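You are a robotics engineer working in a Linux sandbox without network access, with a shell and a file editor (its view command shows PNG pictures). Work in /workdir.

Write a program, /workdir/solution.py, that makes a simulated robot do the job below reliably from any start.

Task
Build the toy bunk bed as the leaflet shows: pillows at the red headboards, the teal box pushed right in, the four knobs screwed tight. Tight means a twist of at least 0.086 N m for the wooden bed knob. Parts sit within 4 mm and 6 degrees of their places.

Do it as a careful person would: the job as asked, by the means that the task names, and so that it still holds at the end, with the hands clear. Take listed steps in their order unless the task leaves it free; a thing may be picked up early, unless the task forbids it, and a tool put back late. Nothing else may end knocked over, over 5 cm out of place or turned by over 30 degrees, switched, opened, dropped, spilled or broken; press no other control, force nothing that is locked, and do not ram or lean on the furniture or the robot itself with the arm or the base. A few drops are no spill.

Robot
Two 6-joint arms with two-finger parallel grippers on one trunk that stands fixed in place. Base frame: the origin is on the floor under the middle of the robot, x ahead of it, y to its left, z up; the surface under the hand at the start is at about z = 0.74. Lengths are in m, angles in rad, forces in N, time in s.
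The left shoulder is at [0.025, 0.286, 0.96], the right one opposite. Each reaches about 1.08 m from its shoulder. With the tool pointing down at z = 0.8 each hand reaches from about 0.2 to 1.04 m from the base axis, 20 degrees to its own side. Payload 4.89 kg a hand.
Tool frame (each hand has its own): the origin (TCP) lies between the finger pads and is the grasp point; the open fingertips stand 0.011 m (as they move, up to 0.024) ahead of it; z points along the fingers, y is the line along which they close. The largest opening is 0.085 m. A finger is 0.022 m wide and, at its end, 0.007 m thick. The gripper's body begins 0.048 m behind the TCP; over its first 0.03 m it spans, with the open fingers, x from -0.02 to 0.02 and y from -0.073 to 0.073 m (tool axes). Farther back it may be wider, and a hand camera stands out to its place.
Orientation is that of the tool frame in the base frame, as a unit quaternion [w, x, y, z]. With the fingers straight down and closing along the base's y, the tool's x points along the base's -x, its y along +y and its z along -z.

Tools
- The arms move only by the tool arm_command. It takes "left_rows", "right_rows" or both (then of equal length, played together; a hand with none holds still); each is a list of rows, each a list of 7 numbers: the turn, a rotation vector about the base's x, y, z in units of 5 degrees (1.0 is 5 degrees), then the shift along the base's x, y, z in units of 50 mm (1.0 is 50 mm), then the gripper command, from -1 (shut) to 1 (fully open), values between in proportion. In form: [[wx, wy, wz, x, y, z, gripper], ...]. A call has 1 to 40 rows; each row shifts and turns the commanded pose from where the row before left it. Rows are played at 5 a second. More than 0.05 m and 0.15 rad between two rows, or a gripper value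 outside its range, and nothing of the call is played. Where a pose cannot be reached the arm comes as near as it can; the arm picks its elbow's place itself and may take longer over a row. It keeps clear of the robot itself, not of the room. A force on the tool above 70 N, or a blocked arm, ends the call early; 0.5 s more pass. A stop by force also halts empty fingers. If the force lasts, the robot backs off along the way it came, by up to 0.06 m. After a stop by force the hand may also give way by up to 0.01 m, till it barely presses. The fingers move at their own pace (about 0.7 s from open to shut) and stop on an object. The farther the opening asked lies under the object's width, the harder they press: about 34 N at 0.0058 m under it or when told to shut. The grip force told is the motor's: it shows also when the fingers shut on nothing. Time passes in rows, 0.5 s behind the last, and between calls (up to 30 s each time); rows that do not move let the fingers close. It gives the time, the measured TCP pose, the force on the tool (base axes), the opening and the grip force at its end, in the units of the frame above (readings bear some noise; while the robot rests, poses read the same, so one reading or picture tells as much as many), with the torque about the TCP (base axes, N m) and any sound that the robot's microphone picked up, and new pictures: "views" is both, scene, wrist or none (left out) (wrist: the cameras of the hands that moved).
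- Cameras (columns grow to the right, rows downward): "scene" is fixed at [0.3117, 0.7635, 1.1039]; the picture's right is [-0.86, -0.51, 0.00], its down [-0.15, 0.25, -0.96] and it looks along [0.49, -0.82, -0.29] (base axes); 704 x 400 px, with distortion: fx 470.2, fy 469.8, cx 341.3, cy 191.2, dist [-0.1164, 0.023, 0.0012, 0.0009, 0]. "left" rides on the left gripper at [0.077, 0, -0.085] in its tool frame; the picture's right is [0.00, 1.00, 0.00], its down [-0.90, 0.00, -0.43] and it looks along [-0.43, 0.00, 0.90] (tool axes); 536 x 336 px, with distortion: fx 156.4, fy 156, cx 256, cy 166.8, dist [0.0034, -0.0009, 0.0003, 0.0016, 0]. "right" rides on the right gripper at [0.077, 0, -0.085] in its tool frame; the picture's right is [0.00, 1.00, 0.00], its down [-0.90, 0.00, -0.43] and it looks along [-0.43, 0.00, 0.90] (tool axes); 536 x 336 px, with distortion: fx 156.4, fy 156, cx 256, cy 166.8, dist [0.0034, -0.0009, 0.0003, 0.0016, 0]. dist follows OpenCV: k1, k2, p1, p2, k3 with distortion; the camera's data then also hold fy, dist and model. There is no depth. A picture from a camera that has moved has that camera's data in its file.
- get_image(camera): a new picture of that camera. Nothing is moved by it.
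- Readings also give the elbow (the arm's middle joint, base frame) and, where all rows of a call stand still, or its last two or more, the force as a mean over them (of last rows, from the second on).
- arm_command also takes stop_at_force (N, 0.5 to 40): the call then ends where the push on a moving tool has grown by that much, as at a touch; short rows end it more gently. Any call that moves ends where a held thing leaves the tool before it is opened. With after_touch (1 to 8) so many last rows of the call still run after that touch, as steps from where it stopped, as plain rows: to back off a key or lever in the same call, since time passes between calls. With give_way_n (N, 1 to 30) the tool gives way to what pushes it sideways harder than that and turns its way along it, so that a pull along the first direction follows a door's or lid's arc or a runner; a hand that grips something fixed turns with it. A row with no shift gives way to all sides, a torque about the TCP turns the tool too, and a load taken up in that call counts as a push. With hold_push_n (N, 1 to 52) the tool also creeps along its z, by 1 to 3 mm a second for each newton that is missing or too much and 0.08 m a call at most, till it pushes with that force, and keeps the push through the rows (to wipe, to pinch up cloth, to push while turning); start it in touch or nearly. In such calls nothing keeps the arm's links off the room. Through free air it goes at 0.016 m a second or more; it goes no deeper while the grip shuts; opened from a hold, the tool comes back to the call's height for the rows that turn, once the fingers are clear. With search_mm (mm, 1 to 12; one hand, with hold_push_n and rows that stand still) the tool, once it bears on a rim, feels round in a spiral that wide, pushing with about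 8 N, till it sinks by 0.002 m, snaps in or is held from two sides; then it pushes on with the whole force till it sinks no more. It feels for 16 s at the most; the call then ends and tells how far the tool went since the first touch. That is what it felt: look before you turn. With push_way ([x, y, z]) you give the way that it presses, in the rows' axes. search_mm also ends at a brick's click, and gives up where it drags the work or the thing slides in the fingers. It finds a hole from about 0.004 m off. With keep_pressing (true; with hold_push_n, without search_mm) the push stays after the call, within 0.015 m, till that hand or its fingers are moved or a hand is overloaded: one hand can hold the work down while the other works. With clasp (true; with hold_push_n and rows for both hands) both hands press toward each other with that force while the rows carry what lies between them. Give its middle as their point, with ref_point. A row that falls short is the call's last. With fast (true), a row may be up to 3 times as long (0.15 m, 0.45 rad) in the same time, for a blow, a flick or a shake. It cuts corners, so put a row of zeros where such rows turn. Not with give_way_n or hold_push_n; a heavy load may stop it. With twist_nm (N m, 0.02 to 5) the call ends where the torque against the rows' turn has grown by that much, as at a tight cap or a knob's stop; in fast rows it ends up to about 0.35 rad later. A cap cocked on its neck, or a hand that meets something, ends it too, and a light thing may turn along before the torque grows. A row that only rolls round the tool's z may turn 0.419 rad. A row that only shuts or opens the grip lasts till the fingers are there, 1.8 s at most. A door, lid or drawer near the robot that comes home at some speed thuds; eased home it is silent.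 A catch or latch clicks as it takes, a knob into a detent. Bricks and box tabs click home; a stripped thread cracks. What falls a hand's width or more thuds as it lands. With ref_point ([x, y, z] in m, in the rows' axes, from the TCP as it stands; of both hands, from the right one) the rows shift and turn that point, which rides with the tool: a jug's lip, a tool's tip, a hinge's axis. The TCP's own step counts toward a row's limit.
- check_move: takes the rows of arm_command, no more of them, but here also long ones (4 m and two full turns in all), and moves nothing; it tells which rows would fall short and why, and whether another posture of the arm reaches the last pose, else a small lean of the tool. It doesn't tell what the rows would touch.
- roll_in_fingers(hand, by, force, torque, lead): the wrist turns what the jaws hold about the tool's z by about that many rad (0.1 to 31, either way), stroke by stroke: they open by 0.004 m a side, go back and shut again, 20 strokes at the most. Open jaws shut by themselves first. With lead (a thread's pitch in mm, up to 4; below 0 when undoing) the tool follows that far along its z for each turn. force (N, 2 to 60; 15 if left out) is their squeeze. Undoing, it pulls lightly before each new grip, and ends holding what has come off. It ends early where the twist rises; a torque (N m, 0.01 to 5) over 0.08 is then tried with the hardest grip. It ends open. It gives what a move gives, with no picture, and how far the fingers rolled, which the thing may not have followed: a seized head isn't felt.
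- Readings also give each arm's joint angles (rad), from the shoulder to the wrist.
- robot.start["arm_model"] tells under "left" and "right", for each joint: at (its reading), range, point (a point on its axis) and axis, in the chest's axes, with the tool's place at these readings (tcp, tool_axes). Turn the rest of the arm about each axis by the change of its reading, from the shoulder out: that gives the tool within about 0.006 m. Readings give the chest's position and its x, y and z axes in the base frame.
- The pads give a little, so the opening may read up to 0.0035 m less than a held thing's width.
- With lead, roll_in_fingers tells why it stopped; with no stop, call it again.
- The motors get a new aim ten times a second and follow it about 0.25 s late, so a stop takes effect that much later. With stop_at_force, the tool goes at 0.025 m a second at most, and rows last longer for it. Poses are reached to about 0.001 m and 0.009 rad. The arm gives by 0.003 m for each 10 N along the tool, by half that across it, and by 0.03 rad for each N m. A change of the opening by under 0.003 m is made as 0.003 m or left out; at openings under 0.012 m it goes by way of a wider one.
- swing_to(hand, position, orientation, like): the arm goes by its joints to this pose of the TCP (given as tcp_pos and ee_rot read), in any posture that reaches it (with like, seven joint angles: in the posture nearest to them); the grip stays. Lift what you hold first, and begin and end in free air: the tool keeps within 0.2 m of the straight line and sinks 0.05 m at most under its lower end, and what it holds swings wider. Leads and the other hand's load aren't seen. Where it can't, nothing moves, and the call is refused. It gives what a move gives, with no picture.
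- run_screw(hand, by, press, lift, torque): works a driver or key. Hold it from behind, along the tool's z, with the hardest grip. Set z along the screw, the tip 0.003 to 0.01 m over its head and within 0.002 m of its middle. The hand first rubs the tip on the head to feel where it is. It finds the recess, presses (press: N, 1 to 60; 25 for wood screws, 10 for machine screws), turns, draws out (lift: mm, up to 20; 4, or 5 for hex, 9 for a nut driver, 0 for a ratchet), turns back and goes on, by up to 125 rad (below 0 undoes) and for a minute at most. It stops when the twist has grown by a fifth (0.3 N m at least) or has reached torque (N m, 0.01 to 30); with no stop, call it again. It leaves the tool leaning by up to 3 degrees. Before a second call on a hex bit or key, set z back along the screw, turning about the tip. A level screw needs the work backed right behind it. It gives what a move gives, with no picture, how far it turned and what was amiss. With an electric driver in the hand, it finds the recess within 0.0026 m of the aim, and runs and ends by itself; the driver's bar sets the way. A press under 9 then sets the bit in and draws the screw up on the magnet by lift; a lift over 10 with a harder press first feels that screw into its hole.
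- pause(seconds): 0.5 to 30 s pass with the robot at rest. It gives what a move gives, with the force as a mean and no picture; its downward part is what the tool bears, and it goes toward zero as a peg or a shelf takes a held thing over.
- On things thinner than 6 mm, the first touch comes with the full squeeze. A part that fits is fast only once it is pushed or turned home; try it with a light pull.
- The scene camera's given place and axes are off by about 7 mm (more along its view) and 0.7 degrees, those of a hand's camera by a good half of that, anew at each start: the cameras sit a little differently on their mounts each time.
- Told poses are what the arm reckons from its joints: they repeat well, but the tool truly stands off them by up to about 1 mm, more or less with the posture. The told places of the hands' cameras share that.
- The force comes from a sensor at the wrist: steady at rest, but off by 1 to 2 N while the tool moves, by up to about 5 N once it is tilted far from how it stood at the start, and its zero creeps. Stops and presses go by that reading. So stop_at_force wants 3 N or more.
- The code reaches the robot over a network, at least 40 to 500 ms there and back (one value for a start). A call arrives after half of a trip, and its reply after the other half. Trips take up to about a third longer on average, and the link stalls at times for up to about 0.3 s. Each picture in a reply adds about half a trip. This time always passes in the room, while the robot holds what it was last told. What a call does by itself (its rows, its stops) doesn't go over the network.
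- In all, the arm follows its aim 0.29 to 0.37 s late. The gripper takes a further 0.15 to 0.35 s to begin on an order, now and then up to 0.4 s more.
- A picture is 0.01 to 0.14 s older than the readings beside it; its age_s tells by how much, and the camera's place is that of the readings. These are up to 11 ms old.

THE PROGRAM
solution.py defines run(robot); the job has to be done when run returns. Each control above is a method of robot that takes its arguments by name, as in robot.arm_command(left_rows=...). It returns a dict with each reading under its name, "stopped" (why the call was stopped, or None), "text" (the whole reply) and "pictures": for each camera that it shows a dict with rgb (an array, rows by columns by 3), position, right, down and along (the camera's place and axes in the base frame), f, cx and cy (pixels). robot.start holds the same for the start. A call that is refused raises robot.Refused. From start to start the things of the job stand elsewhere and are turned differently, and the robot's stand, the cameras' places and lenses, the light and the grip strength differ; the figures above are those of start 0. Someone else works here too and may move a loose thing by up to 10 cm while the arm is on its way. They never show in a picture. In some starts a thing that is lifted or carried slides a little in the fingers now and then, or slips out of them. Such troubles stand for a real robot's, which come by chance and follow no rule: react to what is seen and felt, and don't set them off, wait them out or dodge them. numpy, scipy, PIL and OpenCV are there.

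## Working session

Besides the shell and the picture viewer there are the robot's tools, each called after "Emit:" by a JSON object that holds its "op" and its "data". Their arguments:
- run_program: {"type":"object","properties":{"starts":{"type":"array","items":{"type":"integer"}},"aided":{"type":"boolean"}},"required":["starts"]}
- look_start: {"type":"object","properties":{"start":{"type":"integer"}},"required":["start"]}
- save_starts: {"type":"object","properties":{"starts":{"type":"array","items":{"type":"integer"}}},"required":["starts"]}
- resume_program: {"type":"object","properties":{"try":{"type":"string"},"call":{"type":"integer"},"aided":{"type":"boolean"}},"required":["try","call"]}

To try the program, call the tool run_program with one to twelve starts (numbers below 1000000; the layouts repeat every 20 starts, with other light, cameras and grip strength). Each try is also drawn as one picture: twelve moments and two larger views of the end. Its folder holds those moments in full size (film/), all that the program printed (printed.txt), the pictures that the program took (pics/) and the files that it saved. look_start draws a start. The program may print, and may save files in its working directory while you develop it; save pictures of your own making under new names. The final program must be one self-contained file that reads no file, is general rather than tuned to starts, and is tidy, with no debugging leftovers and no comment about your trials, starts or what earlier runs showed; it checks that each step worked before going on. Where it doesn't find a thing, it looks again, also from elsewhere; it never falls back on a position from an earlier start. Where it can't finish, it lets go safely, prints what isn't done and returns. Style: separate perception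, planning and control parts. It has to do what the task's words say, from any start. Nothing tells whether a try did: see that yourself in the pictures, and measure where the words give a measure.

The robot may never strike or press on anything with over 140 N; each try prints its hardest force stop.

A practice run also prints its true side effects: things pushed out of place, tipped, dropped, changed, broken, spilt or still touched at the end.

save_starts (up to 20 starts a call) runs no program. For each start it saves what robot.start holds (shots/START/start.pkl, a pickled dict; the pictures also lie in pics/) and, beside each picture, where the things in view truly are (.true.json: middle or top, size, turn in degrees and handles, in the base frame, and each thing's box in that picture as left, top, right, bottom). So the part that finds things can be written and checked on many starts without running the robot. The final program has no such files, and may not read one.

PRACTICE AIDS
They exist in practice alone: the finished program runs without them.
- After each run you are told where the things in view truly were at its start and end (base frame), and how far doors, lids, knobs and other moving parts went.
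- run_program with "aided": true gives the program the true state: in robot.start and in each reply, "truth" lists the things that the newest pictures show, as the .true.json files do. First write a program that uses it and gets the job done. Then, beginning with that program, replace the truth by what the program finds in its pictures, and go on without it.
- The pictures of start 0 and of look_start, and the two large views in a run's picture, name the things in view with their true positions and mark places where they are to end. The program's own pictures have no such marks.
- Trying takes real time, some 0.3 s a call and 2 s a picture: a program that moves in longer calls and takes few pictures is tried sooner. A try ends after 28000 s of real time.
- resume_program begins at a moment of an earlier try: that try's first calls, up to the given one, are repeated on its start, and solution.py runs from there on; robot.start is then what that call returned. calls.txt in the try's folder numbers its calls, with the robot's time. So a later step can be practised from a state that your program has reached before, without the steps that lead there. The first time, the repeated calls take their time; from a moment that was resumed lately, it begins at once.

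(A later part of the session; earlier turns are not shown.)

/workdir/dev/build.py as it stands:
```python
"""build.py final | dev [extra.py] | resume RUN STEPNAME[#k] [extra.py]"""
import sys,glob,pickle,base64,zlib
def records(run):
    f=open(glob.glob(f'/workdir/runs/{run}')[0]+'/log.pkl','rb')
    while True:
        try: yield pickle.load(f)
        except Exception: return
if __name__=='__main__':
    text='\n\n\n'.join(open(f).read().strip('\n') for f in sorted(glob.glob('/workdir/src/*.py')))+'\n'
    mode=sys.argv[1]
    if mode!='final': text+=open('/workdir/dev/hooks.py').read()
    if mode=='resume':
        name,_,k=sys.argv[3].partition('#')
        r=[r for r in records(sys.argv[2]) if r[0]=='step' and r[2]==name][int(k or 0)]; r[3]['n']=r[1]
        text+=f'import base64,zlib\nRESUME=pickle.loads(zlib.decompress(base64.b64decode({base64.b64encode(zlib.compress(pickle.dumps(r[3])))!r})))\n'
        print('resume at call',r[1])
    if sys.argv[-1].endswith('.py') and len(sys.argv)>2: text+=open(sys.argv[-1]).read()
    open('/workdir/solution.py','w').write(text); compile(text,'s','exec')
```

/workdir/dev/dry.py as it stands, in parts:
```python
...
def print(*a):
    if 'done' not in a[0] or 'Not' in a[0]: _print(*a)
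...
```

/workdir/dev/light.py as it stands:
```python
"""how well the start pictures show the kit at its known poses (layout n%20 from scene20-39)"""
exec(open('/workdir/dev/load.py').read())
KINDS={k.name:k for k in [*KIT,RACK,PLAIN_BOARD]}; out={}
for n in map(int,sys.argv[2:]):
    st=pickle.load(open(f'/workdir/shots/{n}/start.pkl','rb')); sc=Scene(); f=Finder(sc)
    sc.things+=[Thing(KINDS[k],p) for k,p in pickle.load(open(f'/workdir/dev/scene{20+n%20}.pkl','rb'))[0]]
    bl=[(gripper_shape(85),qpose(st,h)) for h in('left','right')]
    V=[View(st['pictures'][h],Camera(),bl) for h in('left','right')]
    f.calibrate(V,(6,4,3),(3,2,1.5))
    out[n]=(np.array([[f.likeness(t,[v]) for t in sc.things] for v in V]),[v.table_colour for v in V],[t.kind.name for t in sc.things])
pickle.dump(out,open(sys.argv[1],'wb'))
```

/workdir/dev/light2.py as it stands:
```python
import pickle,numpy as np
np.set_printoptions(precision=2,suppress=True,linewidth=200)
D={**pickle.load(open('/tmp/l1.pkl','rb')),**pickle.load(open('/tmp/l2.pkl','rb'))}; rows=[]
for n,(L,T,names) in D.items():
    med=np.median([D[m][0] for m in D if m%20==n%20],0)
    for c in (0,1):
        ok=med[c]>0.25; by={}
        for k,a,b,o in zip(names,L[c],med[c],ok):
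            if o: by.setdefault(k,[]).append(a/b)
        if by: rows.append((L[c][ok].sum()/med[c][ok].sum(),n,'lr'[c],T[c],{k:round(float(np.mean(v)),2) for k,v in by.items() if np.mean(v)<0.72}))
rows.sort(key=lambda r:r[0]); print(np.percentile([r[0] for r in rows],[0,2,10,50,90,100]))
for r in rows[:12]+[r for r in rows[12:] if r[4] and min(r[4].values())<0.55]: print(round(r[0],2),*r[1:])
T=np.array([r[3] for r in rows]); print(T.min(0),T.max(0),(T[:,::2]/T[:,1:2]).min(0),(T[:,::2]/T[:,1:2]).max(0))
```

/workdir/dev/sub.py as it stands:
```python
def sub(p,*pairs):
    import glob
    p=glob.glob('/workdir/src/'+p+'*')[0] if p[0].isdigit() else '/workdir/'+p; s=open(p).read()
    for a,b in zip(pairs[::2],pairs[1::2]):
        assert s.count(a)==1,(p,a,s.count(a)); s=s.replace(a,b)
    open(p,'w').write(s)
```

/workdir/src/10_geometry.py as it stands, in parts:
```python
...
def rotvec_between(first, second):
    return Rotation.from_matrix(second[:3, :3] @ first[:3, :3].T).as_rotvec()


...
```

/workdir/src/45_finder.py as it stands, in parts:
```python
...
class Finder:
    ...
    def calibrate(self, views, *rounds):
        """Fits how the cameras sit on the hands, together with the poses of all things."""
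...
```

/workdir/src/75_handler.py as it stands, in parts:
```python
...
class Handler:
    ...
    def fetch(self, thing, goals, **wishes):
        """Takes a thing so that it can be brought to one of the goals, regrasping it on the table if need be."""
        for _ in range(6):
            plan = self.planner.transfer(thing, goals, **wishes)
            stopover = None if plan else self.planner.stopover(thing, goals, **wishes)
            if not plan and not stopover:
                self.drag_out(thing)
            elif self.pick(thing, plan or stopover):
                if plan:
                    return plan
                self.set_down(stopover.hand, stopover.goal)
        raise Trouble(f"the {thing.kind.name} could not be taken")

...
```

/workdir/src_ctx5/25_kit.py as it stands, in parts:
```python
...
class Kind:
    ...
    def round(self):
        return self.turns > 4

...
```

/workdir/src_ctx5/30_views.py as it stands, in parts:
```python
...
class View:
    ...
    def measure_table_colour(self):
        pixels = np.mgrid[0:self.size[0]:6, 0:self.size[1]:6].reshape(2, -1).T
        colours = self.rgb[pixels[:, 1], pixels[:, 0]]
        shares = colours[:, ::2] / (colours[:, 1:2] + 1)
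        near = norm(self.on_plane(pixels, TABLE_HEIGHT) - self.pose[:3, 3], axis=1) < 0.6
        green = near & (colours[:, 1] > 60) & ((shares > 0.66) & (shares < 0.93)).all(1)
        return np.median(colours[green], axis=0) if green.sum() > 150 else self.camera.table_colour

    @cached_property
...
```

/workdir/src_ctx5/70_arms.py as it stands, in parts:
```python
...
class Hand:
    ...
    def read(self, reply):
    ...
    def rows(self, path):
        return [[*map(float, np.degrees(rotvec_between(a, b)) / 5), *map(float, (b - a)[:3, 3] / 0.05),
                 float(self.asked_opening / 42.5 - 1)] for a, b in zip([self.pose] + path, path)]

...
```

View /workdir/v/light.png

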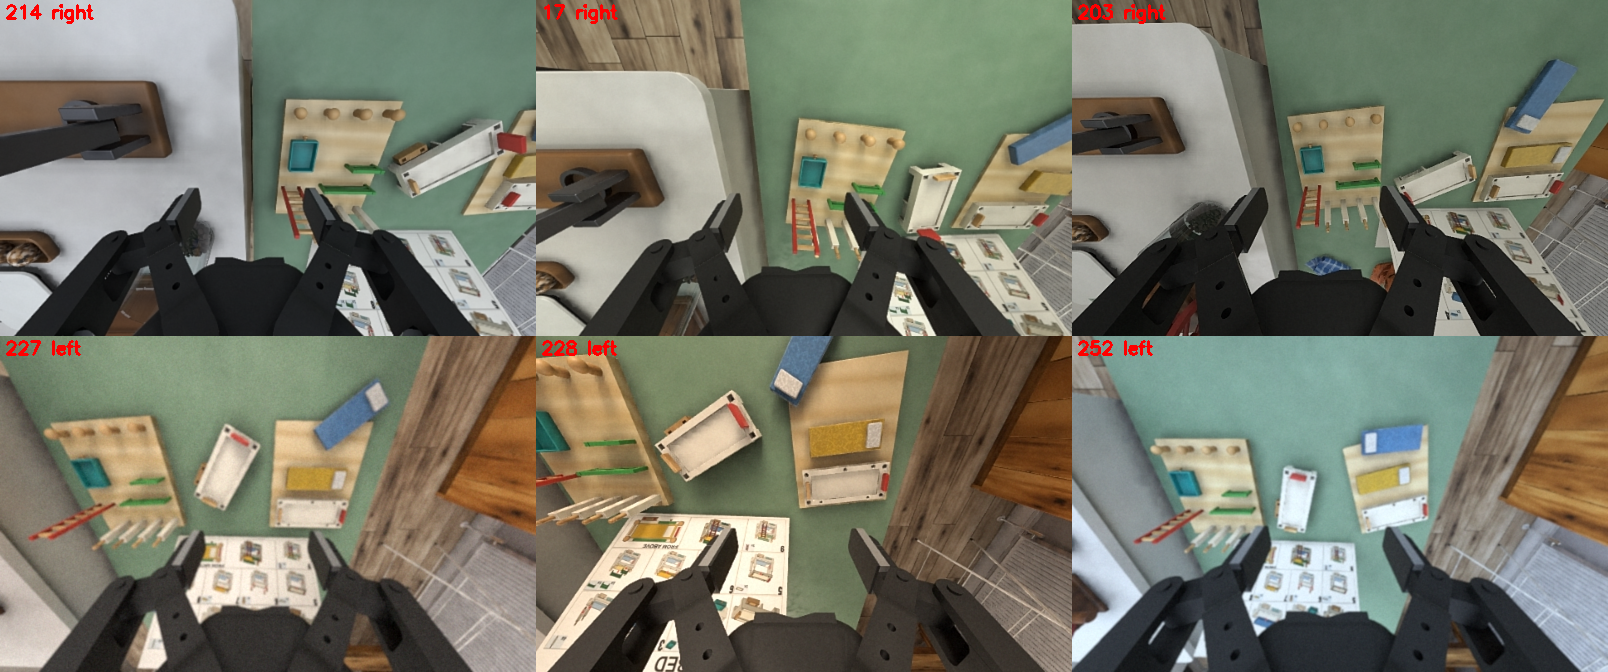

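```bash
cd /workdir && cat > /tmp/e5.py <<'EOF'
exec(open('/workdir/dev/sub.py').read())
sub('30','''        pixels = np.mgrid[0:self.size[0]:6, 0:self.size[1]:6].reshape(2, -1).T
''','''        """The colour of the dull green table top in this picture, whether its cast is warm or cool."""
        pixels = np.mgrid[0:self.size[0]:6, 0:self.size[1]:6].reshape(2, -1).T
''','''        shares = colours[:, ::2] / (colours[:, 1:2] + 1)
''','''        red, green, blue = np.log(colours + 1).T
''','''        green = near & (colours[:, 1] > 60) & ((shares > 0.66) & (shares < 0.93)).all(1)
        return np.median(colours[green], axis=0) if green.sum() > 150 else self.camera.table_colour
''','''        top = near & (colours[:, 1] > 50) & (np.abs(green - (red + blue) / 2 - 0.23) < 0.12) & (np.abs(red - blue) < 0.45)
        return np.median(colours[top], axis=0) if top.sum() > 150 else self.camera.table_colour
'''.replace('''        top = near & (colours[:, 1] > 50) & (np.abs(green - (red + blue) / 2 - 0.23) < 0.12) & (np.abs(red - blue) < 0.45)
''','''        greenness, warmth = green - (red + blue) / 2, red - blue
        top = near & (colours[:, 1] > 50) & (greenness > 0.12) & (greenness < 0.35) & (np.abs(warmth) < 0.42)
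'''))
sub('75','''        for _ in range(6):
            plan = self.planner.transfer''','''        for _ in range(9):
            plan = self.planner.transfer''')
sub('dev/light.py','f.calibrate(V,(6,4,3),(3,2,1.5))','''P=[t.pose for t in sc.things]
    for _ in range(3):
        for t,p in zip(sc.things,P): t.pose=p
        f.calibrate(V,(8,6,4,3),(3,2,1.5))''','[v.table_colour for v in V]','[np.r_[v.table_colour,v.camera.correction[:3,3]*1000,np.degrees(rotvec_between(np.eye(4),v.camera.correction))] for v in V]')
sub('dev/light2.py',"rows[:12]+[r for r in rows[12:] if r[4] and min(r[4].values())<0.55]","rows[:10]","print(T.min(0),T.max(0),","print(T.min(0),T.max(0),T.std(0)); E=T; T=T[:,:3]; print(")
open('/workdir/dev/light2.py','a').write('''
for name,v in dict(warm=np.log(T[:,0]/T[:,2]),green=np.log(T[:,1]/np.sqrt(T[:,0]*T[:,2])),bright=T[:,1],rot=np.linalg.norm(E[:,6:],axis=1),mm=np.linalg.norm(E[:,3:6],axis=1)).items():
    o=np.argsort(v); print(name,[(f'{rows[i][1]}{rows[i][2]}',round(float(v[i]),2)) for i in [*o[:4],*o[-5:]]])
''')
EOF
python3 /tmp/e5.py; export OMP_NUM_THREADS=1 && (python3 dev/light.py /tmp/l1.pkl $(seq 0 19) $(seq 200 239) & python3 dev/light.py /tmp/l2.pkl $(seq 240 299); wait) && python3 dev/light2.py
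```

```text
[0.64 0.78 0.88 0.98 1.05 1.11]
0.64 225 l [109.   128.   105.    -5.84   1.01  -1.72   0.3    0.11   0.15] {'drilled board': 0.69, 'ladder': 0.0, 'blue mattress': 0.62, 'teal box': 0.0, 'knob': 0.0}
0.71 239 r [115.   142.   112.     4.9    1.8  -16.26   0.36  -0.55  -0.06] {'plain board': 0.4, 'yellow mattress': 0.58, 'post': 0.19}
0.71 222 l [108.   130.   111.     1.53  -3.58   5.04  -0.05   0.12  -0.12] {'ladder': 0.0, 'blue mattress': 0.62, 'teal box': 0.0, 'knob': 0.0}
0.77 0 l [138.   167.   144.     7.     1.1   -9.5   -0.03  -0.26  -0.02] {'post': 0.0, 'long rail': 0.0, 'short rail': 0.0}
0.78 271 l [158.   181.   150.     1.75   1.54  -5.1    0.24   0.32   0.02] {'post': 0.0}
0.78 6 l [138.   167.   143.    -0.54  -2.74  -0.38   0.03  -0.38  -0.26] {'drilled board': 0.66, 'post': 0.33, 'teal box': 0.66, 'short rail': 0.69}
0.79 283 l [140.   155.   121.     0.33   3.16  -3.23   0.45   0.19  -0.29] {'post': 0.0, 'knob': 0.7}
0.79 231 r [ 93.   113.    88.    10.     0.72  -3.65   0.48   0.07   0.65] {'blue mattress': 0.0, 'yellow mattress': 0.7, 'post': 0.0}
0.79 226 r [112.   142.   126.     2.55   2.64  -3.1   -0.09  -0.17   0.65] {'blue mattress': 0.0, 'post': 0.41}
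0.82 224 r [130.   157.   133.    -0.97  -0.65  -1.37   0.02   0.1   -0.33] {'long rail': 0.54, 'short rail': 0.51}
[ 73.    85.    65.    -6.41  -7.25 -16.26  -0.79  -0.78  -0.76] [170.   203.   171.    10.     7.57   9.51   0.65   0.72   0.65] [17.36 19.2  17.64  2.65  2.37  4.8   0.26  0.28  0.26]
[0.71 0.75] [0.92 0.94]
warm [('252l', -0.2), ('206r', -0.2), ('297r', -0.19), ('7l', -0.15), ('243r', 0.14), ('283l', 0.15), ('293l', 0.18), ('19l', 0.18), ('228l', 0.2)]
green [('294l', 0.15), ('257l', 0.15), ('244l', 0.15), ('212l', 0.16), ('206l', 0.22), ('17l', 0.22), ('239r', 0.22), ('239l', 0.23), ('206r', 0.24)]
bright [('261r', 85.0), ('267r', 105.0), ('282l', 106.0), ('248r', 111.0), ('294l', 184.0), ('18l', 185.0), ('230r', 186.0), ('277r', 187.0), ('18r', 203.0)]
rot [('217l', 0.04), ('296l', 0.07), ('254r', 0.09), ('269l', 0.1), ('231r', 0.81), ('213r', 0.89), ('203r', 0.9), ('207l', 0.96), ('272l', 0.99)]
mm [('227r', 0.77), ('260r', 0.88), ('234r', 1.17), ('13r', 1.21), ('17r', 12.57), ('238r', 14.36), ('11r', 14.58), ('214r', 16.33), ('239r', 17.08)]
```

```bash
cd /workdir && sed -i 's/greenness > 0.12/greenness > 0.1/' src/30_views.py && python3 dev/build.py dev
```

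```text
(no output)
```

Emit:
{"op": "run_program", "data": {"starts": [239,214,238,17,272,293,206,261,18,228], "aided": true}}

```text
start 239: the program ran to its end; ended at 1215 s after 598 calls; force stops 0; side effects: none; picture: runs/033_start239/film.png
truly, at the start (base frame, m): lower toy bunk middle [0.749, 0.092, 0.779], turned -104.0 degrees; upper toy bunk middle [0.845, 0.356, 0.765], turned -89.0 degrees; blue toy mattress middle [0.611, 0.278, 0.76], turned 32.0 degrees; yellow toy mattress middle [0.739, 0.426, 0.76], turned -82.0 degrees; toy bed post middle [0.884, -0.087, 0.81], turned -95.0 degrees; toy bed post middle [0.879, -0.135, 0.81], turned -95.0 degrees; toy bed post middle [0.875, -0.182, 0.81], turned -95.0 degrees; toy bed post middle [0.87, -0.23, 0.81], turned -95.0 degrees; long guard rail middle [0.807, -0.133, 0.775], turned -95.0 degrees; short guard rail middle [0.755, -0.103, 0.775], turned -95.0 degrees; toy ladder middle [0.805, -0.261, 0.83], turned -95.0 degrees; toy bed box middle [0.712, -0.239, 0.773], turned -95.0 degrees; wooden bed knob middle [0.64, -0.072, 0.782], turned -95.0 degrees; wooden bed knob middle [0.635, -0.132, 0.782], turned -95.0 degrees; wooden bed knob middle [0.629, -0.191, 0.782], turned -95.0 degrees; wooden bed knob middle [0.623, -0.251, 0.782], turned -95.0 degrees
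truly, at the end (base frame, m): lower toy bunk middle [0.506, 0.034, 0.779], turned -96.0 degrees; upper toy bunk middle [0.515, 0.033, 0.884], turned -96.0 degrees; blue toy mattress middle [0.513, 0.033, 0.79], turned -96.0 degrees; yellow toy mattress middle [0.515, 0.033, 0.892], turned -96.0 degrees; toy bed post middle [0.557, 0.115, 0.831], turned 175.0 degrees; toy bed post middle [0.539, -0.056, 0.831], turned 172.0 degrees; toy bed post middle [0.489, 0.122, 0.831], turned 171.0 degrees; toy bed post middle [0.472, -0.049, 0.831], turned -99.0 degrees; long guard rail middle [0.551, 0.029, 0.898], turned 84.0 degrees; short guard rail middle [0.481, 0.067, 0.898], turned -96.0 degrees; toy ladder middle [0.459, -0.008, 0.827], turned -96.0 degrees; wooden bed knob middle [0.557, 0.115, 0.905], turned 10.0 degrees; wooden bed knob middle [0.539, -0.056, 0.905], turned 16.0 degrees; wooden bed knob middle [0.489, 0.122, 0.905], turned 20.0 degrees; wooden bed knob middle [0.472, -0.049, 0.905], turned 21.0 degrees; drilled toy board middle [0.754, -0.173, 0.751], turned -95.0 degrees
lower bunk: done
teal box: done
blue mattress: done
back head post: done
back foot post: done
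front head post: done
front foot post: done
upper bunk: done
back head knob: done
back foot knob: done
front head knob: done
front foot knob: done
yellow mattress: done
long rail: done
short rail: done
ladder: done
The bunk bed is built.
sim 1214 s, cpu 162 s, calls 598

start 214: the program ran to its end; ended at 1274 s after 610 calls; force stops 0; side effects: none; picture: runs/033_start214/film.png
truly, at the start (base frame, m): lower toy bunk middle [0.576, -0.057, 0.779], turned -52.0 degrees; upper toy bunk middle [0.685, 0.25, 0.765], turned 91.0 degrees; blue toy mattress middle [0.46, 0.142, 0.76], turned -166.0 degrees; yellow toy mattress middle [0.594, 0.209, 0.76], turned -83.0 degrees; toy bed post middle [0.723, -0.214, 0.81], turned -91.0 degrees; toy bed post middle [0.722, -0.262, 0.81], turned -91.0 degrees; toy bed post middle [0.721, -0.31, 0.81], turned -91.0 degrees; toy bed post middle [0.721, -0.358, 0.81], turned -91.0 degrees; long guard rail middle [0.65, -0.266, 0.775], turned -91.0 degrees; short guard rail middle [0.596, -0.24, 0.775], turned -91.0 degrees; toy ladder middle [0.658, -0.394, 0.83], turned -91.0 degrees; toy bed box middle [0.564, -0.379, 0.773], turned -91.0 degrees; wooden bed knob middle [0.479, -0.218, 0.782], turned -91.0 degrees; wooden bed knob middle [0.478, -0.278, 0.782], turned -91.0 degrees; wooden bed knob middle [0.477, -0.338, 0.782], turned -91.0 degrees; wooden bed knob middle [0.476, -0.398, 0.782], turned -91.0 degrees
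truly, at the end (base frame, m): lower toy bunk middle [0.622, -0.053, 0.779], turned -92.0 degrees; upper toy bunk middle [0.631, -0.053, 0.884], turned -92.0 degrees; blue toy mattress middle [0.631, -0.053, 0.79], turned -92.0 degrees; yellow toy mattress middle [0.631, -0.053, 0.892], turned -92.0 degrees; toy bed post middle [0.668, 0.031, 0.831], turned 176.0 degrees; toy bed post middle [0.662, -0.141, 0.831], turned 176.0 degrees; toy bed post middle [0.6, 0.034, 0.831], turned -5.0 degrees; toy bed post middle [0.594, -0.138, 0.831], turned -95.0 degrees; long guard rail middle [0.668, -0.054, 0.898], turned 88.0 degrees; short guard rail middle [0.595, -0.022, 0.898], turned -92.0 degrees; toy ladder middle [0.578, -0.098, 0.827], turned 88.0 degrees; toy bed box middle [0.62, -0.013, 0.75], turned -91.0 degrees; wooden bed knob middle [0.668, 0.031, 0.905], turned 5.0 degrees; wooden bed knob middle [0.662, -0.141, 0.905], turned 45.0 degrees; wooden bed knob middle [0.6, 0.034, 0.905], turned 66.0 degrees; wooden bed knob middle [0.594, -0.138, 0.905], turned 31.0 degrees
lower bunk: done
teal box: done
blue mattress: done
back head post: done
back foot post: done
front head post: done
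front foot post: done
upper bunk: done
back head knob: done
back foot knob: the knob isn't where it was; looking again
back foot knob: done
front head knob: done
front foot knob: done
yellow mattress: done
long rail: done
short rail: done
ladder: done
The bunk bed is built.
sim 1274 s, cpu 168 s, calls 610

start 238: the program ran to its end; ended at 1438 s after 624 calls; force stops 0; side effects: none; picture: runs/033_start238/film.png
truly, at the start (base frame, m): lower toy bunk middle [0.756, 0.12, 0.779], turned 93.0 degrees; upper toy bunk middle [0.843, 0.345, 0.765], turned -90.0 degrees; blue toy mattress middle [0.636, 0.239, 0.76], turned 98.0 degrees; yellow toy mattress middle [0.742, 0.345, 0.76], turned -90.0 degrees; toy bed post middle [0.875, -0.065, 0.81], turned -82.0 degrees; toy bed post middle [0.881, -0.113, 0.81], turned -82.0 degrees; toy bed post middle [0.888, -0.16, 0.81], turned -82.0 degrees; toy bed post middle [0.895, -0.208, 0.81], turned -82.0 degrees; long guard rail middle [0.811, -0.128, 0.775], turned -82.0 degrees; short guard rail middle [0.753, -0.111, 0.775], turned -82.0 degrees; toy ladder middle [0.839, -0.253, 0.83], turned -82.0 degrees; toy bed box middle [0.744, -0.254, 0.773], turned -82.0 degrees; wooden bed knob middle [0.634, -0.108, 0.782], turned -82.0 degrees; wooden bed knob middle [0.643, -0.167, 0.782], turned -82.0 degrees; wooden bed knob middle [0.651, -0.226, 0.782], turned -82.0 degrees; wooden bed knob middle [0.66, -0.286, 0.782], turned -82.0 degrees
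truly, at the end (base frame, m): lower toy bunk middle [0.5, 0.032, 0.779], turned -89.0 degrees; upper toy bunk middle [0.509, 0.032, 0.884], turned -89.0 degrees; blue toy mattress middle [0.508, 0.032, 0.79], turned -90.0 degrees; yellow toy mattress middle [0.509, 0.033, 0.892], turned -89.0 degrees; toy bed post middle [0.542, 0.118, 0.831], turned 178.0 degrees; toy bed post middle [0.543, -0.054, 0.831], turned 178.0 degrees; toy bed post middle [0.474, 0.118, 0.831], turned 180.0 degrees; toy bed post middle [0.476, -0.054, 0.831], turned -93.0 degrees; long guard rail middle [0.545, 0.033, 0.898], turned 91.0 degrees; short guard rail middle [0.471, 0.062, 0.898], turned -89.0 degrees; toy ladder middle [0.458, -0.014, 0.827], turned 91.0 degrees; toy bed box middle [0.497, 0.072, 0.75], turned -90.0 degrees; wooden bed knob middle [0.542, 0.118, 0.905], turned 50.0 degrees; wooden bed knob middle [0.543, -0.054, 0.905], turned 16.0 degrees; wooden bed knob middle [0.474, 0.118, 0.905], turned 52.0 degrees; wooden bed knob middle [0.476, -0.054, 0.905], turned 85.0 degrees
lower bunk: done
teal box: done
blue mattress: done
back head post: done
back foot post: done
front head post: done
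front foot post: done
upper bunk: done
back head knob: done
back foot knob: done
front head knob: done
front foot knob: done
yellow mattress: the fingers met something on their way to the yellow mattress; looking again
yellow mattress: done
long rail: done
short rail: done
ladder: done
The bunk bed is built.
sim 1438 s, cpu 140 s, calls 624

start 17: the program ran to its end; ended at 1509 s after 666 calls; force stops 0; side effects: none; picture: runs/033_start17/film.png
truly, at the start (base frame, m): lower toy bunk middle [0.73, 0.057, 0.779], turned -173.0 degrees; upper toy bunk middle [0.793, 0.295, 0.765], turned -90.0 degrees; blue toy mattress middle [0.563, 0.274, 0.76], turned -52.0 degrees; yellow toy mattress middle [0.686, 0.375, 0.76], turned -97.0 degrees; toy bed post middle [0.811, -0.107, 0.81], turned -97.0 degrees; toy bed post middle [0.805, -0.155, 0.81], turned -97.0 degrees; toy bed post middle [0.8, -0.203, 0.81], turned -97.0 degrees; toy bed post middle [0.794, -0.25, 0.81], turned -97.0 degrees; long guard rail middle [0.733, -0.152, 0.775], turned -97.0 degrees; short guard rail middle [0.682, -0.121, 0.775], turned -97.0 degrees; toy ladder middle [0.728, -0.28, 0.83], turned -97.0 degrees; toy bed box middle [0.636, -0.256, 0.773], turned -97.0 degrees; wooden bed knob middle [0.568, -0.087, 0.782], turned -97.0 degrees; wooden bed knob middle [0.561, -0.147, 0.782], turned -97.0 degrees; wooden bed knob middle [0.554, -0.206, 0.782], turned -97.0 degrees; wooden bed knob middle [0.547, -0.266, 0.782], turned -97.0 degrees
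truly, at the end (base frame, m): lower toy bunk middle [0.454, 0.076, 0.779], turned -93.0 degrees; upper toy bunk middle [0.463, 0.075, 0.884], turned -93.0 degrees; blue toy mattress middle [0.462, 0.076, 0.79], turned -93.0 degrees; yellow toy mattress middle [0.463, 0.075, 0.892], turned -93.0 degrees; toy bed post middle [0.501, 0.159, 0.831], turned 174.0 degrees; toy bed post middle [0.492, -0.013, 0.831], turned 174.0 degrees; toy bed post middle [0.433, 0.163, 0.831], turned -96.0 degrees; toy bed post middle [0.424, -0.009, 0.831], turned -96.0 degrees; long guard rail middle [0.5, 0.073, 0.898], turned 87.0 degrees; short guard rail middle [0.428, 0.107, 0.898], turned -93.0 degrees; toy ladder middle [0.409, 0.032, 0.827], turned -93.0 degrees; toy bed box middle [0.454, 0.117, 0.75], turned -93.0 degrees; wooden bed knob middle [0.501, 0.159, 0.905], turned 24.0 degrees; wooden bed knob middle [0.492, -0.013, 0.905], turned 31.0 degrees; wooden bed knob middle [0.433, 0.163, 0.905], turned 27.0 degrees; wooden bed knob middle [0.424, -0.009, 0.905], turned 25.0 degrees
lower bunk: done
teal box: done
blue mattress: the blue mattress slipped out of the fingers; looking again
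blue mattress: done
back head post: done
back foot post: done
front head post: done
front foot post: done
upper bunk: done
back head knob: done
back foot knob: done
front head knob: done
front foot knob: done
yellow mattress: the yellow mattress slipped out of the fingers; looking again
yellow mattress: done
long rail: done
short rail: done
ladder: done
The bunk bed is built.
sim 1509 s, cpu 205 s, calls 666

start 272: the program ran to its end; ended at 1185 s after 586 calls; force stops 0; side effects: none; picture: runs/033_start272/film.png
truly, at the start (base frame, m): lower toy bunk middle [0.672, 0.009, 0.779], turned -13.0 degrees; upper toy bunk middle [0.721, 0.32, 0.765], turned -74.0 degrees; blue toy mattress middle [0.505, 0.272, 0.76], turned 96.0 degrees; yellow toy mattress middle [0.609, 0.268, 0.76], turned -75.0 degrees; toy bed post middle [0.772, -0.116, 0.81], turned -90.0 degrees; toy bed post middle [0.772, -0.164, 0.81], turned -90.0 degrees; toy bed post middle [0.772, -0.212, 0.81], turned -90.0 degrees; toy bed post middle [0.772, -0.26, 0.81], turned -90.0 degrees; long guard rail middle [0.7, -0.169, 0.775], turned -90.0 degrees; short guard rail middle [0.645, -0.144, 0.775], turned -90.0 degrees; toy ladder middle [0.71, -0.297, 0.83], turned -90.0 degrees; toy bed box middle [0.615, -0.284, 0.773], turned -90.0 degrees; wooden bed knob middle [0.528, -0.124, 0.782], turned -90.0 degrees; wooden bed knob middle [0.528, -0.184, 0.782], turned -90.0 degrees; wooden bed knob middle [0.528, -0.244, 0.782], turned -90.0 degrees; wooden bed knob middle [0.528, -0.304, 0.782], turned -90.0 degrees
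truly, at the end (base frame, m): lower toy bunk middle [0.41, 0.038, 0.779], turned -90.0 degrees; upper toy bunk middle [0.419, 0.038, 0.884], turned -90.0 degrees; blue toy mattress middle [0.418, 0.039, 0.79], turned -90.0 degrees; yellow toy mattress middle [0.419, 0.038, 0.892], turned -90.0 degrees; toy bed post middle [0.453, 0.124, 0.831], turned 178.0 degrees; toy bed post middle [0.385, 0.124, 0.831], turned -92.0 degrees; toy bed post middle [0.385, -0.048, 0.831], turned -93.0 degrees; long guard rail middle [0.456, 0.038, 0.898], turned 90.0 degrees; short guard rail middle [0.382, 0.068, 0.898], turned -90.0 degrees; toy ladder middle [0.368, -0.008, 0.827], turned 91.0 degrees; toy bed box middle [0.407, 0.079, 0.75], turned -90.0 degrees; wooden bed knob middle [0.453, 0.124, 0.905], turned 43.0 degrees; wooden bed knob middle [0.453, -0.048, 0.905], turned 9.0 degrees; wooden bed knob middle [0.385, 0.124, 0.905], turned 36.0 degrees; wooden bed knob middle [0.385, -0.048, 0.905], turned 40.0 degrees; plain toy board middle [0.636, 0.296, 0.744], turned -74.0 degrees
lower bunk: done
teal box: done
blue mattress: done
back head post: done
back foot post: done
front head post: done
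front foot post: done
upper bunk: done
back head knob: done
back foot knob: done
front head knob: done
front foot knob: done
yellow mattress: done
long rail: done
short rail: done
ladder: done
The bunk bed is built.
sim 1185 s, cpu 119 s, calls 586

start 293: the program ran to its end; ended at 1310 s after 595 calls; force stops 0; side effects: none; picture: runs/033_start293/film.png
truly, at the start (base frame, m): lower toy bunk middle [0.794, -0.003, 0.779], turned -39.0 degrees; upper toy bunk middle [0.84, 0.233, 0.765], turned -98.0 degrees; blue toy mattress middle [0.608, 0.315, 0.76], turned -179.0 degrees; yellow toy mattress middle [0.74, 0.247, 0.76], turned -98.0 degrees; toy bed post middle [0.874, -0.164, 0.81], turned -85.0 degrees; toy bed post middle [0.878, -0.212, 0.81], turned -85.0 degrees; toy bed post middle [0.883, -0.26, 0.81], turned -85.0 degrees; toy bed post middle [0.888, -0.308, 0.81], turned -85.0 degrees; long guard rail middle [0.807, -0.224, 0.775], turned -85.0 degrees; short guard rail middle [0.75, -0.204, 0.775], turned -85.0 degrees; toy ladder middle [0.829, -0.35, 0.83], turned -85.0 degrees; toy bed box middle [0.734, -0.346, 0.773], turned -85.0 degrees; wooden bed knob middle [0.632, -0.196, 0.782], turned -85.0 degrees; wooden bed knob middle [0.637, -0.255, 0.782], turned -85.0 degrees; wooden bed knob middle [0.643, -0.315, 0.782], turned -85.0 degrees; wooden bed knob middle [0.649, -0.375, 0.782], turned -85.0 degrees
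truly, at the end (base frame, m): lower toy bunk middle [0.51, 0.007, 0.779], turned -93.0 degrees; upper toy bunk middle [0.519, 0.006, 0.884], turned -93.0 degrees; blue toy mattress middle [0.519, 0.007, 0.79], turned -93.0 degrees; yellow toy mattress middle [0.519, 0.006, 0.892], turned -93.0 degrees; toy bed post middle [0.557, 0.09, 0.831], turned 175.0 degrees; toy bed post middle [0.548, -0.081, 0.831], turned 175.0 degrees; toy bed post middle [0.489, 0.094, 0.831], turned -5.0 degrees; toy bed post middle [0.48, -0.078, 0.831], turned -96.0 degrees; long guard rail middle [0.555, 0.004, 0.898], turned 87.0 degrees; short guard rail middle [0.483, 0.038, 0.898], turned -93.0 degrees; toy ladder middle [0.465, -0.038, 0.827], turned 87.0 degrees; toy bed box middle [0.508, 0.046, 0.75], turned -92.0 degrees; wooden bed knob middle [0.557, 0.09, 0.905], turned 81.0 degrees; wooden bed knob middle [0.548, -0.081, 0.905], turned 39.0 degrees; wooden bed knob middle [0.489, 0.094, 0.905], turned 79.0 degrees; wooden bed knob middle [0.48, -0.078, 0.905], turned 71.0 degrees
lower bunk: done
teal box: done
blue mattress: done
back head post: done
back foot post: done
front head post: done
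front foot post: done
upper bunk: done
back head knob: done
back foot knob: done
front head knob: done
front foot knob: done
yellow mattress: done
long rail: done
short rail: done
ladder: done
The bunk bed is built.
sim 1310 s, cpu 162 s, calls 595

start 206: the program ran to its end; ended at 1342 s after 596 calls; force stops 0; side effects: none; picture: runs/033_start206/film.png
truly, at the start (base frame, m): lower toy bunk middle [0.728, 0.073, 0.779], turned -166.0 degrees; upper toy bunk middle [0.832, 0.325, 0.765], turned -89.0 degrees; blue toy mattress middle [0.603, 0.383, 0.76], turned -88.0 degrees; yellow toy mattress middle [0.731, 0.323, 0.76], turned -89.0 degrees; toy bed post middle [0.881, -0.077, 0.81], turned -89.0 degrees; toy bed post middle [0.882, -0.125, 0.81], turned -89.0 degrees; toy bed post middle [0.883, -0.173, 0.81], turned -89.0 degrees; toy bed post middle [0.883, -0.221, 0.81], turned -89.0 degrees; long guard rail middle [0.81, -0.13, 0.775], turned -89.0 degrees; short guard rail middle [0.755, -0.106, 0.775], turned -89.0 degrees; toy ladder middle [0.822, -0.258, 0.83], turned -89.0 degrees; toy bed box middle [0.727, -0.246, 0.773], turned -89.0 degrees; wooden bed knob middle [0.637, -0.088, 0.782], turned -89.0 degrees; wooden bed knob middle [0.638, -0.148, 0.782], turned -89.0 degrees; wooden bed knob middle [0.639, -0.208, 0.782], turned -89.0 degrees; wooden bed knob middle [0.64, -0.268, 0.782], turned -89.0 degrees
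truly, at the end (base frame, m): lower toy bunk middle [0.504, 0.034, 0.779], turned -91.0 degrees; upper toy bunk middle [0.512, 0.034, 0.884], turned -92.0 degrees; blue toy mattress middle [0.512, 0.034, 0.79], turned -91.0 degrees; yellow toy mattress middle [0.512, 0.035, 0.892], turned -91.0 degrees; toy bed post middle [0.548, 0.119, 0.831], turned 176.0 degrees; toy bed post middle [0.544, -0.053, 0.831], turned 176.0 degrees; toy bed post middle [0.48, 0.121, 0.831], turned 176.0 degrees; toy bed post middle [0.476, -0.051, 0.831], turned -94.0 degrees; long guard rail middle [0.549, 0.033, 0.898], turned 89.0 degrees; short guard rail middle [0.476, 0.065, 0.898], turned -92.0 degrees; toy ladder middle [0.46, -0.011, 0.827], turned -91.0 degrees; toy bed box middle [0.503, 0.073, 0.75], turned -91.0 degrees; wooden bed knob middle [0.548, 0.119, 0.905], turned 37.0 degrees; wooden bed knob middle [0.544, -0.053, 0.905], turned 6.0 degrees; wooden bed knob middle [0.48, 0.121, 0.905], turned 35.0 degrees; wooden bed knob middle [0.476, -0.051, 0.905], turned 23.0 degrees
lower bunk: done
teal box: done
blue mattress: done
back head post: done
back foot post: done
front head post: done
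front foot post: done
upper bunk: done
back head knob: done
back foot knob: done
front head knob: done
front foot knob: done
yellow mattress: done
long rail: done
short rail: done
ladder: done
The bunk bed is built.
sim 1342 s, cpu 89 s, calls 596

start 261: the program ran to its end; ended at 1455 s after 613 calls; force stops 0; side effects: none; picture: runs/033_start261/film.png
truly, at the start (base frame, m): lower toy bunk middle [0.702, 0.007, 0.779], turned -72.0 degrees; upper toy bunk middle [0.735, 0.248, 0.765], turned -89.0 degrees; blue toy mattress middle [0.515, 0.146, 0.76], turned 103.0 degrees; yellow toy mattress middle [0.634, 0.246, 0.76], turned -89.0 degrees; toy bed post middle [0.777, -0.161, 0.81], turned -94.0 degrees; toy bed post middle [0.773, -0.209, 0.81], turned -94.0 degrees; toy bed post middle [0.769, -0.257, 0.81], turned -94.0 degrees; toy bed post middle [0.766, -0.305, 0.81], turned -94.0 degrees; long guard rail middle [0.701, -0.209, 0.775], turned -94.0 degrees; short guard rail middle [0.648, -0.179, 0.775], turned -94.0 degrees; toy ladder middle [0.701, -0.337, 0.83], turned -94.0 degrees; toy bed box middle [0.608, -0.317, 0.773], turned -94.0 degrees; wooden bed knob middle [0.533, -0.15, 0.782], turned -94.0 degrees; wooden bed knob middle [0.528, -0.21, 0.782], turned -94.0 degrees; wooden bed knob middle [0.524, -0.27, 0.782], turned -94.0 degrees; wooden bed knob middle [0.519, -0.33, 0.782], turned -94.0 degrees
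truly, at the end (base frame, m): lower toy bunk middle [0.403, -0.061, 0.779], turned -90.0 degrees; upper toy bunk middle [0.411, -0.061, 0.884], turned -90.0 degrees; blue toy mattress middle [0.411, -0.06, 0.79], turned -90.0 degrees; yellow toy mattress middle [0.412, -0.062, 0.892], turned -90.0 degrees; toy bed post middle [0.446, 0.025, 0.831], turned 177.0 degrees; toy bed post middle [0.445, -0.147, 0.831], turned 177.0 degrees; toy bed post middle [0.378, 0.025, 0.831], turned 177.0 degrees; toy bed post middle [0.377, -0.147, 0.831], turned -93.0 degrees; long guard rail middle [0.449, -0.062, 0.898], turned 90.0 degrees; short guard rail middle [0.375, -0.031, 0.898], turned -90.0 degrees; toy ladder middle [0.36, -0.107, 0.827], turned -90.0 degrees; toy bed box middle [0.399, -0.021, 0.75], turned -89.0 degrees; wooden bed knob middle [0.446, 0.025, 0.905], turned 122.0 degrees; wooden bed knob middle [0.445, -0.147, 0.905], turned 33.0 degrees; wooden bed knob middle [0.378, 0.025, 0.905], turned 31.0 degrees; wooden bed knob middle [0.377, -0.147, 0.905], turned 26.0 degrees
lower bunk: done
teal box: done
blue mattress: done
back head post: done
back foot post: done
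front head post: done
front foot post: done
upper bunk: done
back head knob: done
back foot knob: done
front head knob: done
front foot knob: the knob isn't where it was; looking again
front foot knob: done
yellow mattress: done
long rail: done
short rail: done
ladder: done
The bunk bed is built.
sim 1455 s, cpu 161 s, calls 613

start 18: the program ran to its end; ended at 1290 s after 630 calls; force stops 0; side effects: none; picture: runs/033_start18/film.png
truly, at the start (base frame, m): lower toy bunk middle [0.756, 0.12, 0.779], turned 93.0 degrees; upper toy bunk middle [0.843, 0.345, 0.765], turned -90.0 degrees; blue toy mattress middle [0.636, 0.239, 0.76], turned 98.0 degrees; yellow toy mattress middle [0.742, 0.345, 0.76], turned -90.0 degrees; toy bed post middle [0.875, -0.065, 0.81], turned -82.0 degrees; toy bed post middle [0.881, -0.113, 0.81], turned -82.0 degrees; toy bed post middle [0.888, -0.16, 0.81], turned -82.0 degrees; toy bed post middle [0.895, -0.208, 0.81], turned -82.0 degrees; long guard rail middle [0.811, -0.128, 0.775], turned -82.0 degrees; short guard rail middle [0.753, -0.111, 0.775], turned -82.0 degrees; toy ladder middle [0.839, -0.253, 0.83], turned -82.0 degrees; toy bed box middle [0.744, -0.254, 0.773], turned -82.0 degrees; wooden bed knob middle [0.634, -0.108, 0.782], turned -82.0 degrees; wooden bed knob middle [0.643, -0.167, 0.782], turned -82.0 degrees; wooden bed knob middle [0.651, -0.226, 0.782], turned -82.0 degrees; wooden bed knob middle [0.66, -0.286, 0.782], turned -82.0 degrees
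truly, at the end (base frame, m): lower toy bunk middle [0.5, 0.029, 0.779], turned -90.0 degrees; upper toy bunk middle [0.509, 0.029, 0.884], turned -90.0 degrees; blue toy mattress middle [0.509, 0.03, 0.79], turned -90.0 degrees; yellow toy mattress middle [0.509, 0.029, 0.892], turned -90.0 degrees; toy bed post middle [0.543, 0.115, 0.831], turned 177.0 degrees; toy bed post middle [0.542, -0.057, 0.831], turned 177.0 degrees; toy bed post middle [0.475, 0.115, 0.831], turned 178.0 degrees; toy bed post middle [0.475, -0.056, 0.831], turned -94.0 degrees; long guard rail middle [0.546, 0.029, 0.898], turned 90.0 degrees; short guard rail middle [0.472, 0.059, 0.898], turned -91.0 degrees; toy ladder middle [0.458, -0.017, 0.827], turned 90.0 degrees; toy bed box middle [0.498, 0.07, 0.75], turned -90.0 degrees; wooden bed knob middle [0.543, 0.115, 0.905], turned 43.0 degrees; wooden bed knob middle [0.542, -0.057, 0.905], turned 20.0 degrees; wooden bed knob middle [0.475, 0.115, 0.905], turned 45.0 degrees; wooden bed knob middle [0.475, -0.056, 0.905], turned 85.0 degrees
lower bunk: done
teal box: done
blue mattress: done
back head post: done
back foot post: done
front head post: done
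front foot post: done
upper bunk: done
back head knob: done
back foot knob: done
front head knob: done
front foot knob: done
yellow mattress: done
long rail: done
short rail: done
ladder: done
The bunk bed is built.
sim 1290 s, cpu 123 s, calls 630

start 228: the program ran to its end; ended at 1255 s after 580 calls; force stops 0; side effects: none; picture: runs/033_start228/film.png
truly, at the start (base frame, m): lower toy bunk middle [0.575, -0.025, 0.779], turned -62.0 degrees; upper toy bunk middle [0.679, 0.27, 0.765], turned -83.0 degrees; blue toy mattress middle [0.444, 0.167, 0.759], turned 150.0 degrees; yellow toy mattress middle [0.579, 0.258, 0.76], turned -83.0 degrees; toy bed post middle [0.712, -0.178, 0.81], turned -87.0 degrees; toy bed post middle [0.714, -0.226, 0.81], turned -87.0 degrees; toy bed post middle [0.716, -0.274, 0.81], turned -87.0 degrees; toy bed post middle [0.719, -0.322, 0.81], turned -87.0 degrees; long guard rail middle [0.643, -0.234, 0.775], turned -87.0 degrees; short guard rail middle [0.586, -0.212, 0.775], turned -87.0 degrees; toy ladder middle [0.659, -0.362, 0.83], turned -87.0 degrees; toy bed box middle [0.564, -0.353, 0.773], turned -87.0 degrees; wooden bed knob middle [0.469, -0.198, 0.782], turned -87.0 degrees; wooden bed knob middle [0.471, -0.257, 0.782], turned -87.0 degrees; wooden bed knob middle [0.474, -0.317, 0.782], turned -87.0 degrees; wooden bed knob middle [0.477, -0.377, 0.782], turned -87.0 degrees
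truly, at the end (base frame, m): lower toy bunk middle [0.634, -0.009, 0.779], turned -91.0 degrees; upper toy bunk middle [0.643, -0.01, 0.884], turned -91.0 degrees; blue toy mattress middle [0.643, -0.009, 0.79], turned -91.0 degrees; yellow toy mattress middle [0.643, -0.01, 0.892], turned -91.0 degrees; toy bed post middle [0.678, 0.076, 0.831], turned 176.0 degrees; toy bed post middle [0.675, -0.096, 0.831], turned 176.0 degrees; toy bed post middle [0.61, 0.077, 0.831], turned -4.0 degrees; toy bed post middle [0.607, -0.095, 0.831], turned -94.0 degrees; long guard rail middle [0.679, -0.01, 0.898], turned 89.0 degrees; short guard rail middle [0.606, 0.021, 0.898], turned -91.0 degrees; toy ladder middle [0.591, -0.055, 0.827], turned 89.0 degrees; toy bed box middle [0.631, 0.029, 0.75], turned -91.0 degrees; wooden bed knob middle [0.678, 0.076, 0.905], turned 11.0 degrees; wooden bed knob middle [0.675, -0.096, 0.905], turned 37.0 degrees; wooden bed knob middle [0.61, 0.077, 0.905], turned 69.0 degrees; wooden bed knob middle [0.607, -0.095, 0.905], turned 163.0 degrees
lower bunk: done
teal box: done
blue mattress: done
back head post: done
back foot post: done
front head post: done
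front foot post: done
upper bunk: done
back head knob: done
back foot knob: done
front head knob: done
front foot knob: done
yellow mattress: done
long rail: done
short rail: done
ladder: done
The bunk bed is built.
sim 1255 s, cpu 88 s, calls 580
```

```bash
cd /workdir && ls && wc -l src/*.py && awk 'length>120' src/*.py | head && ls runs | tail -20
```

```text
dev
pics
runs
shots
solution.py
src
src_ctx5
start0
v
    13 src/00_head.py
   224 src/10_geometry.py
   100 src/20_shapes.py
   118 src/25_kit.py
   295 src/30_views.py
   206 src/40_scene.py
   231 src/45_finder.py
    96 src/50_arm.py
   270 src/60_planner.py
   106 src/70_arms.py
   211 src/75_handler.py
    83 src/78_screwing.py
   246 src/80_builder.py
  2199 total
025_start103
026_start38
027_start124
027_start125
027_start126
027_start127
027_start128
027_start129
027_start130
027_start131
033_start17
033_start18
033_start206
033_start214
033_start228
033_start238
033_start239
033_start261
033_start272
033_start293
```

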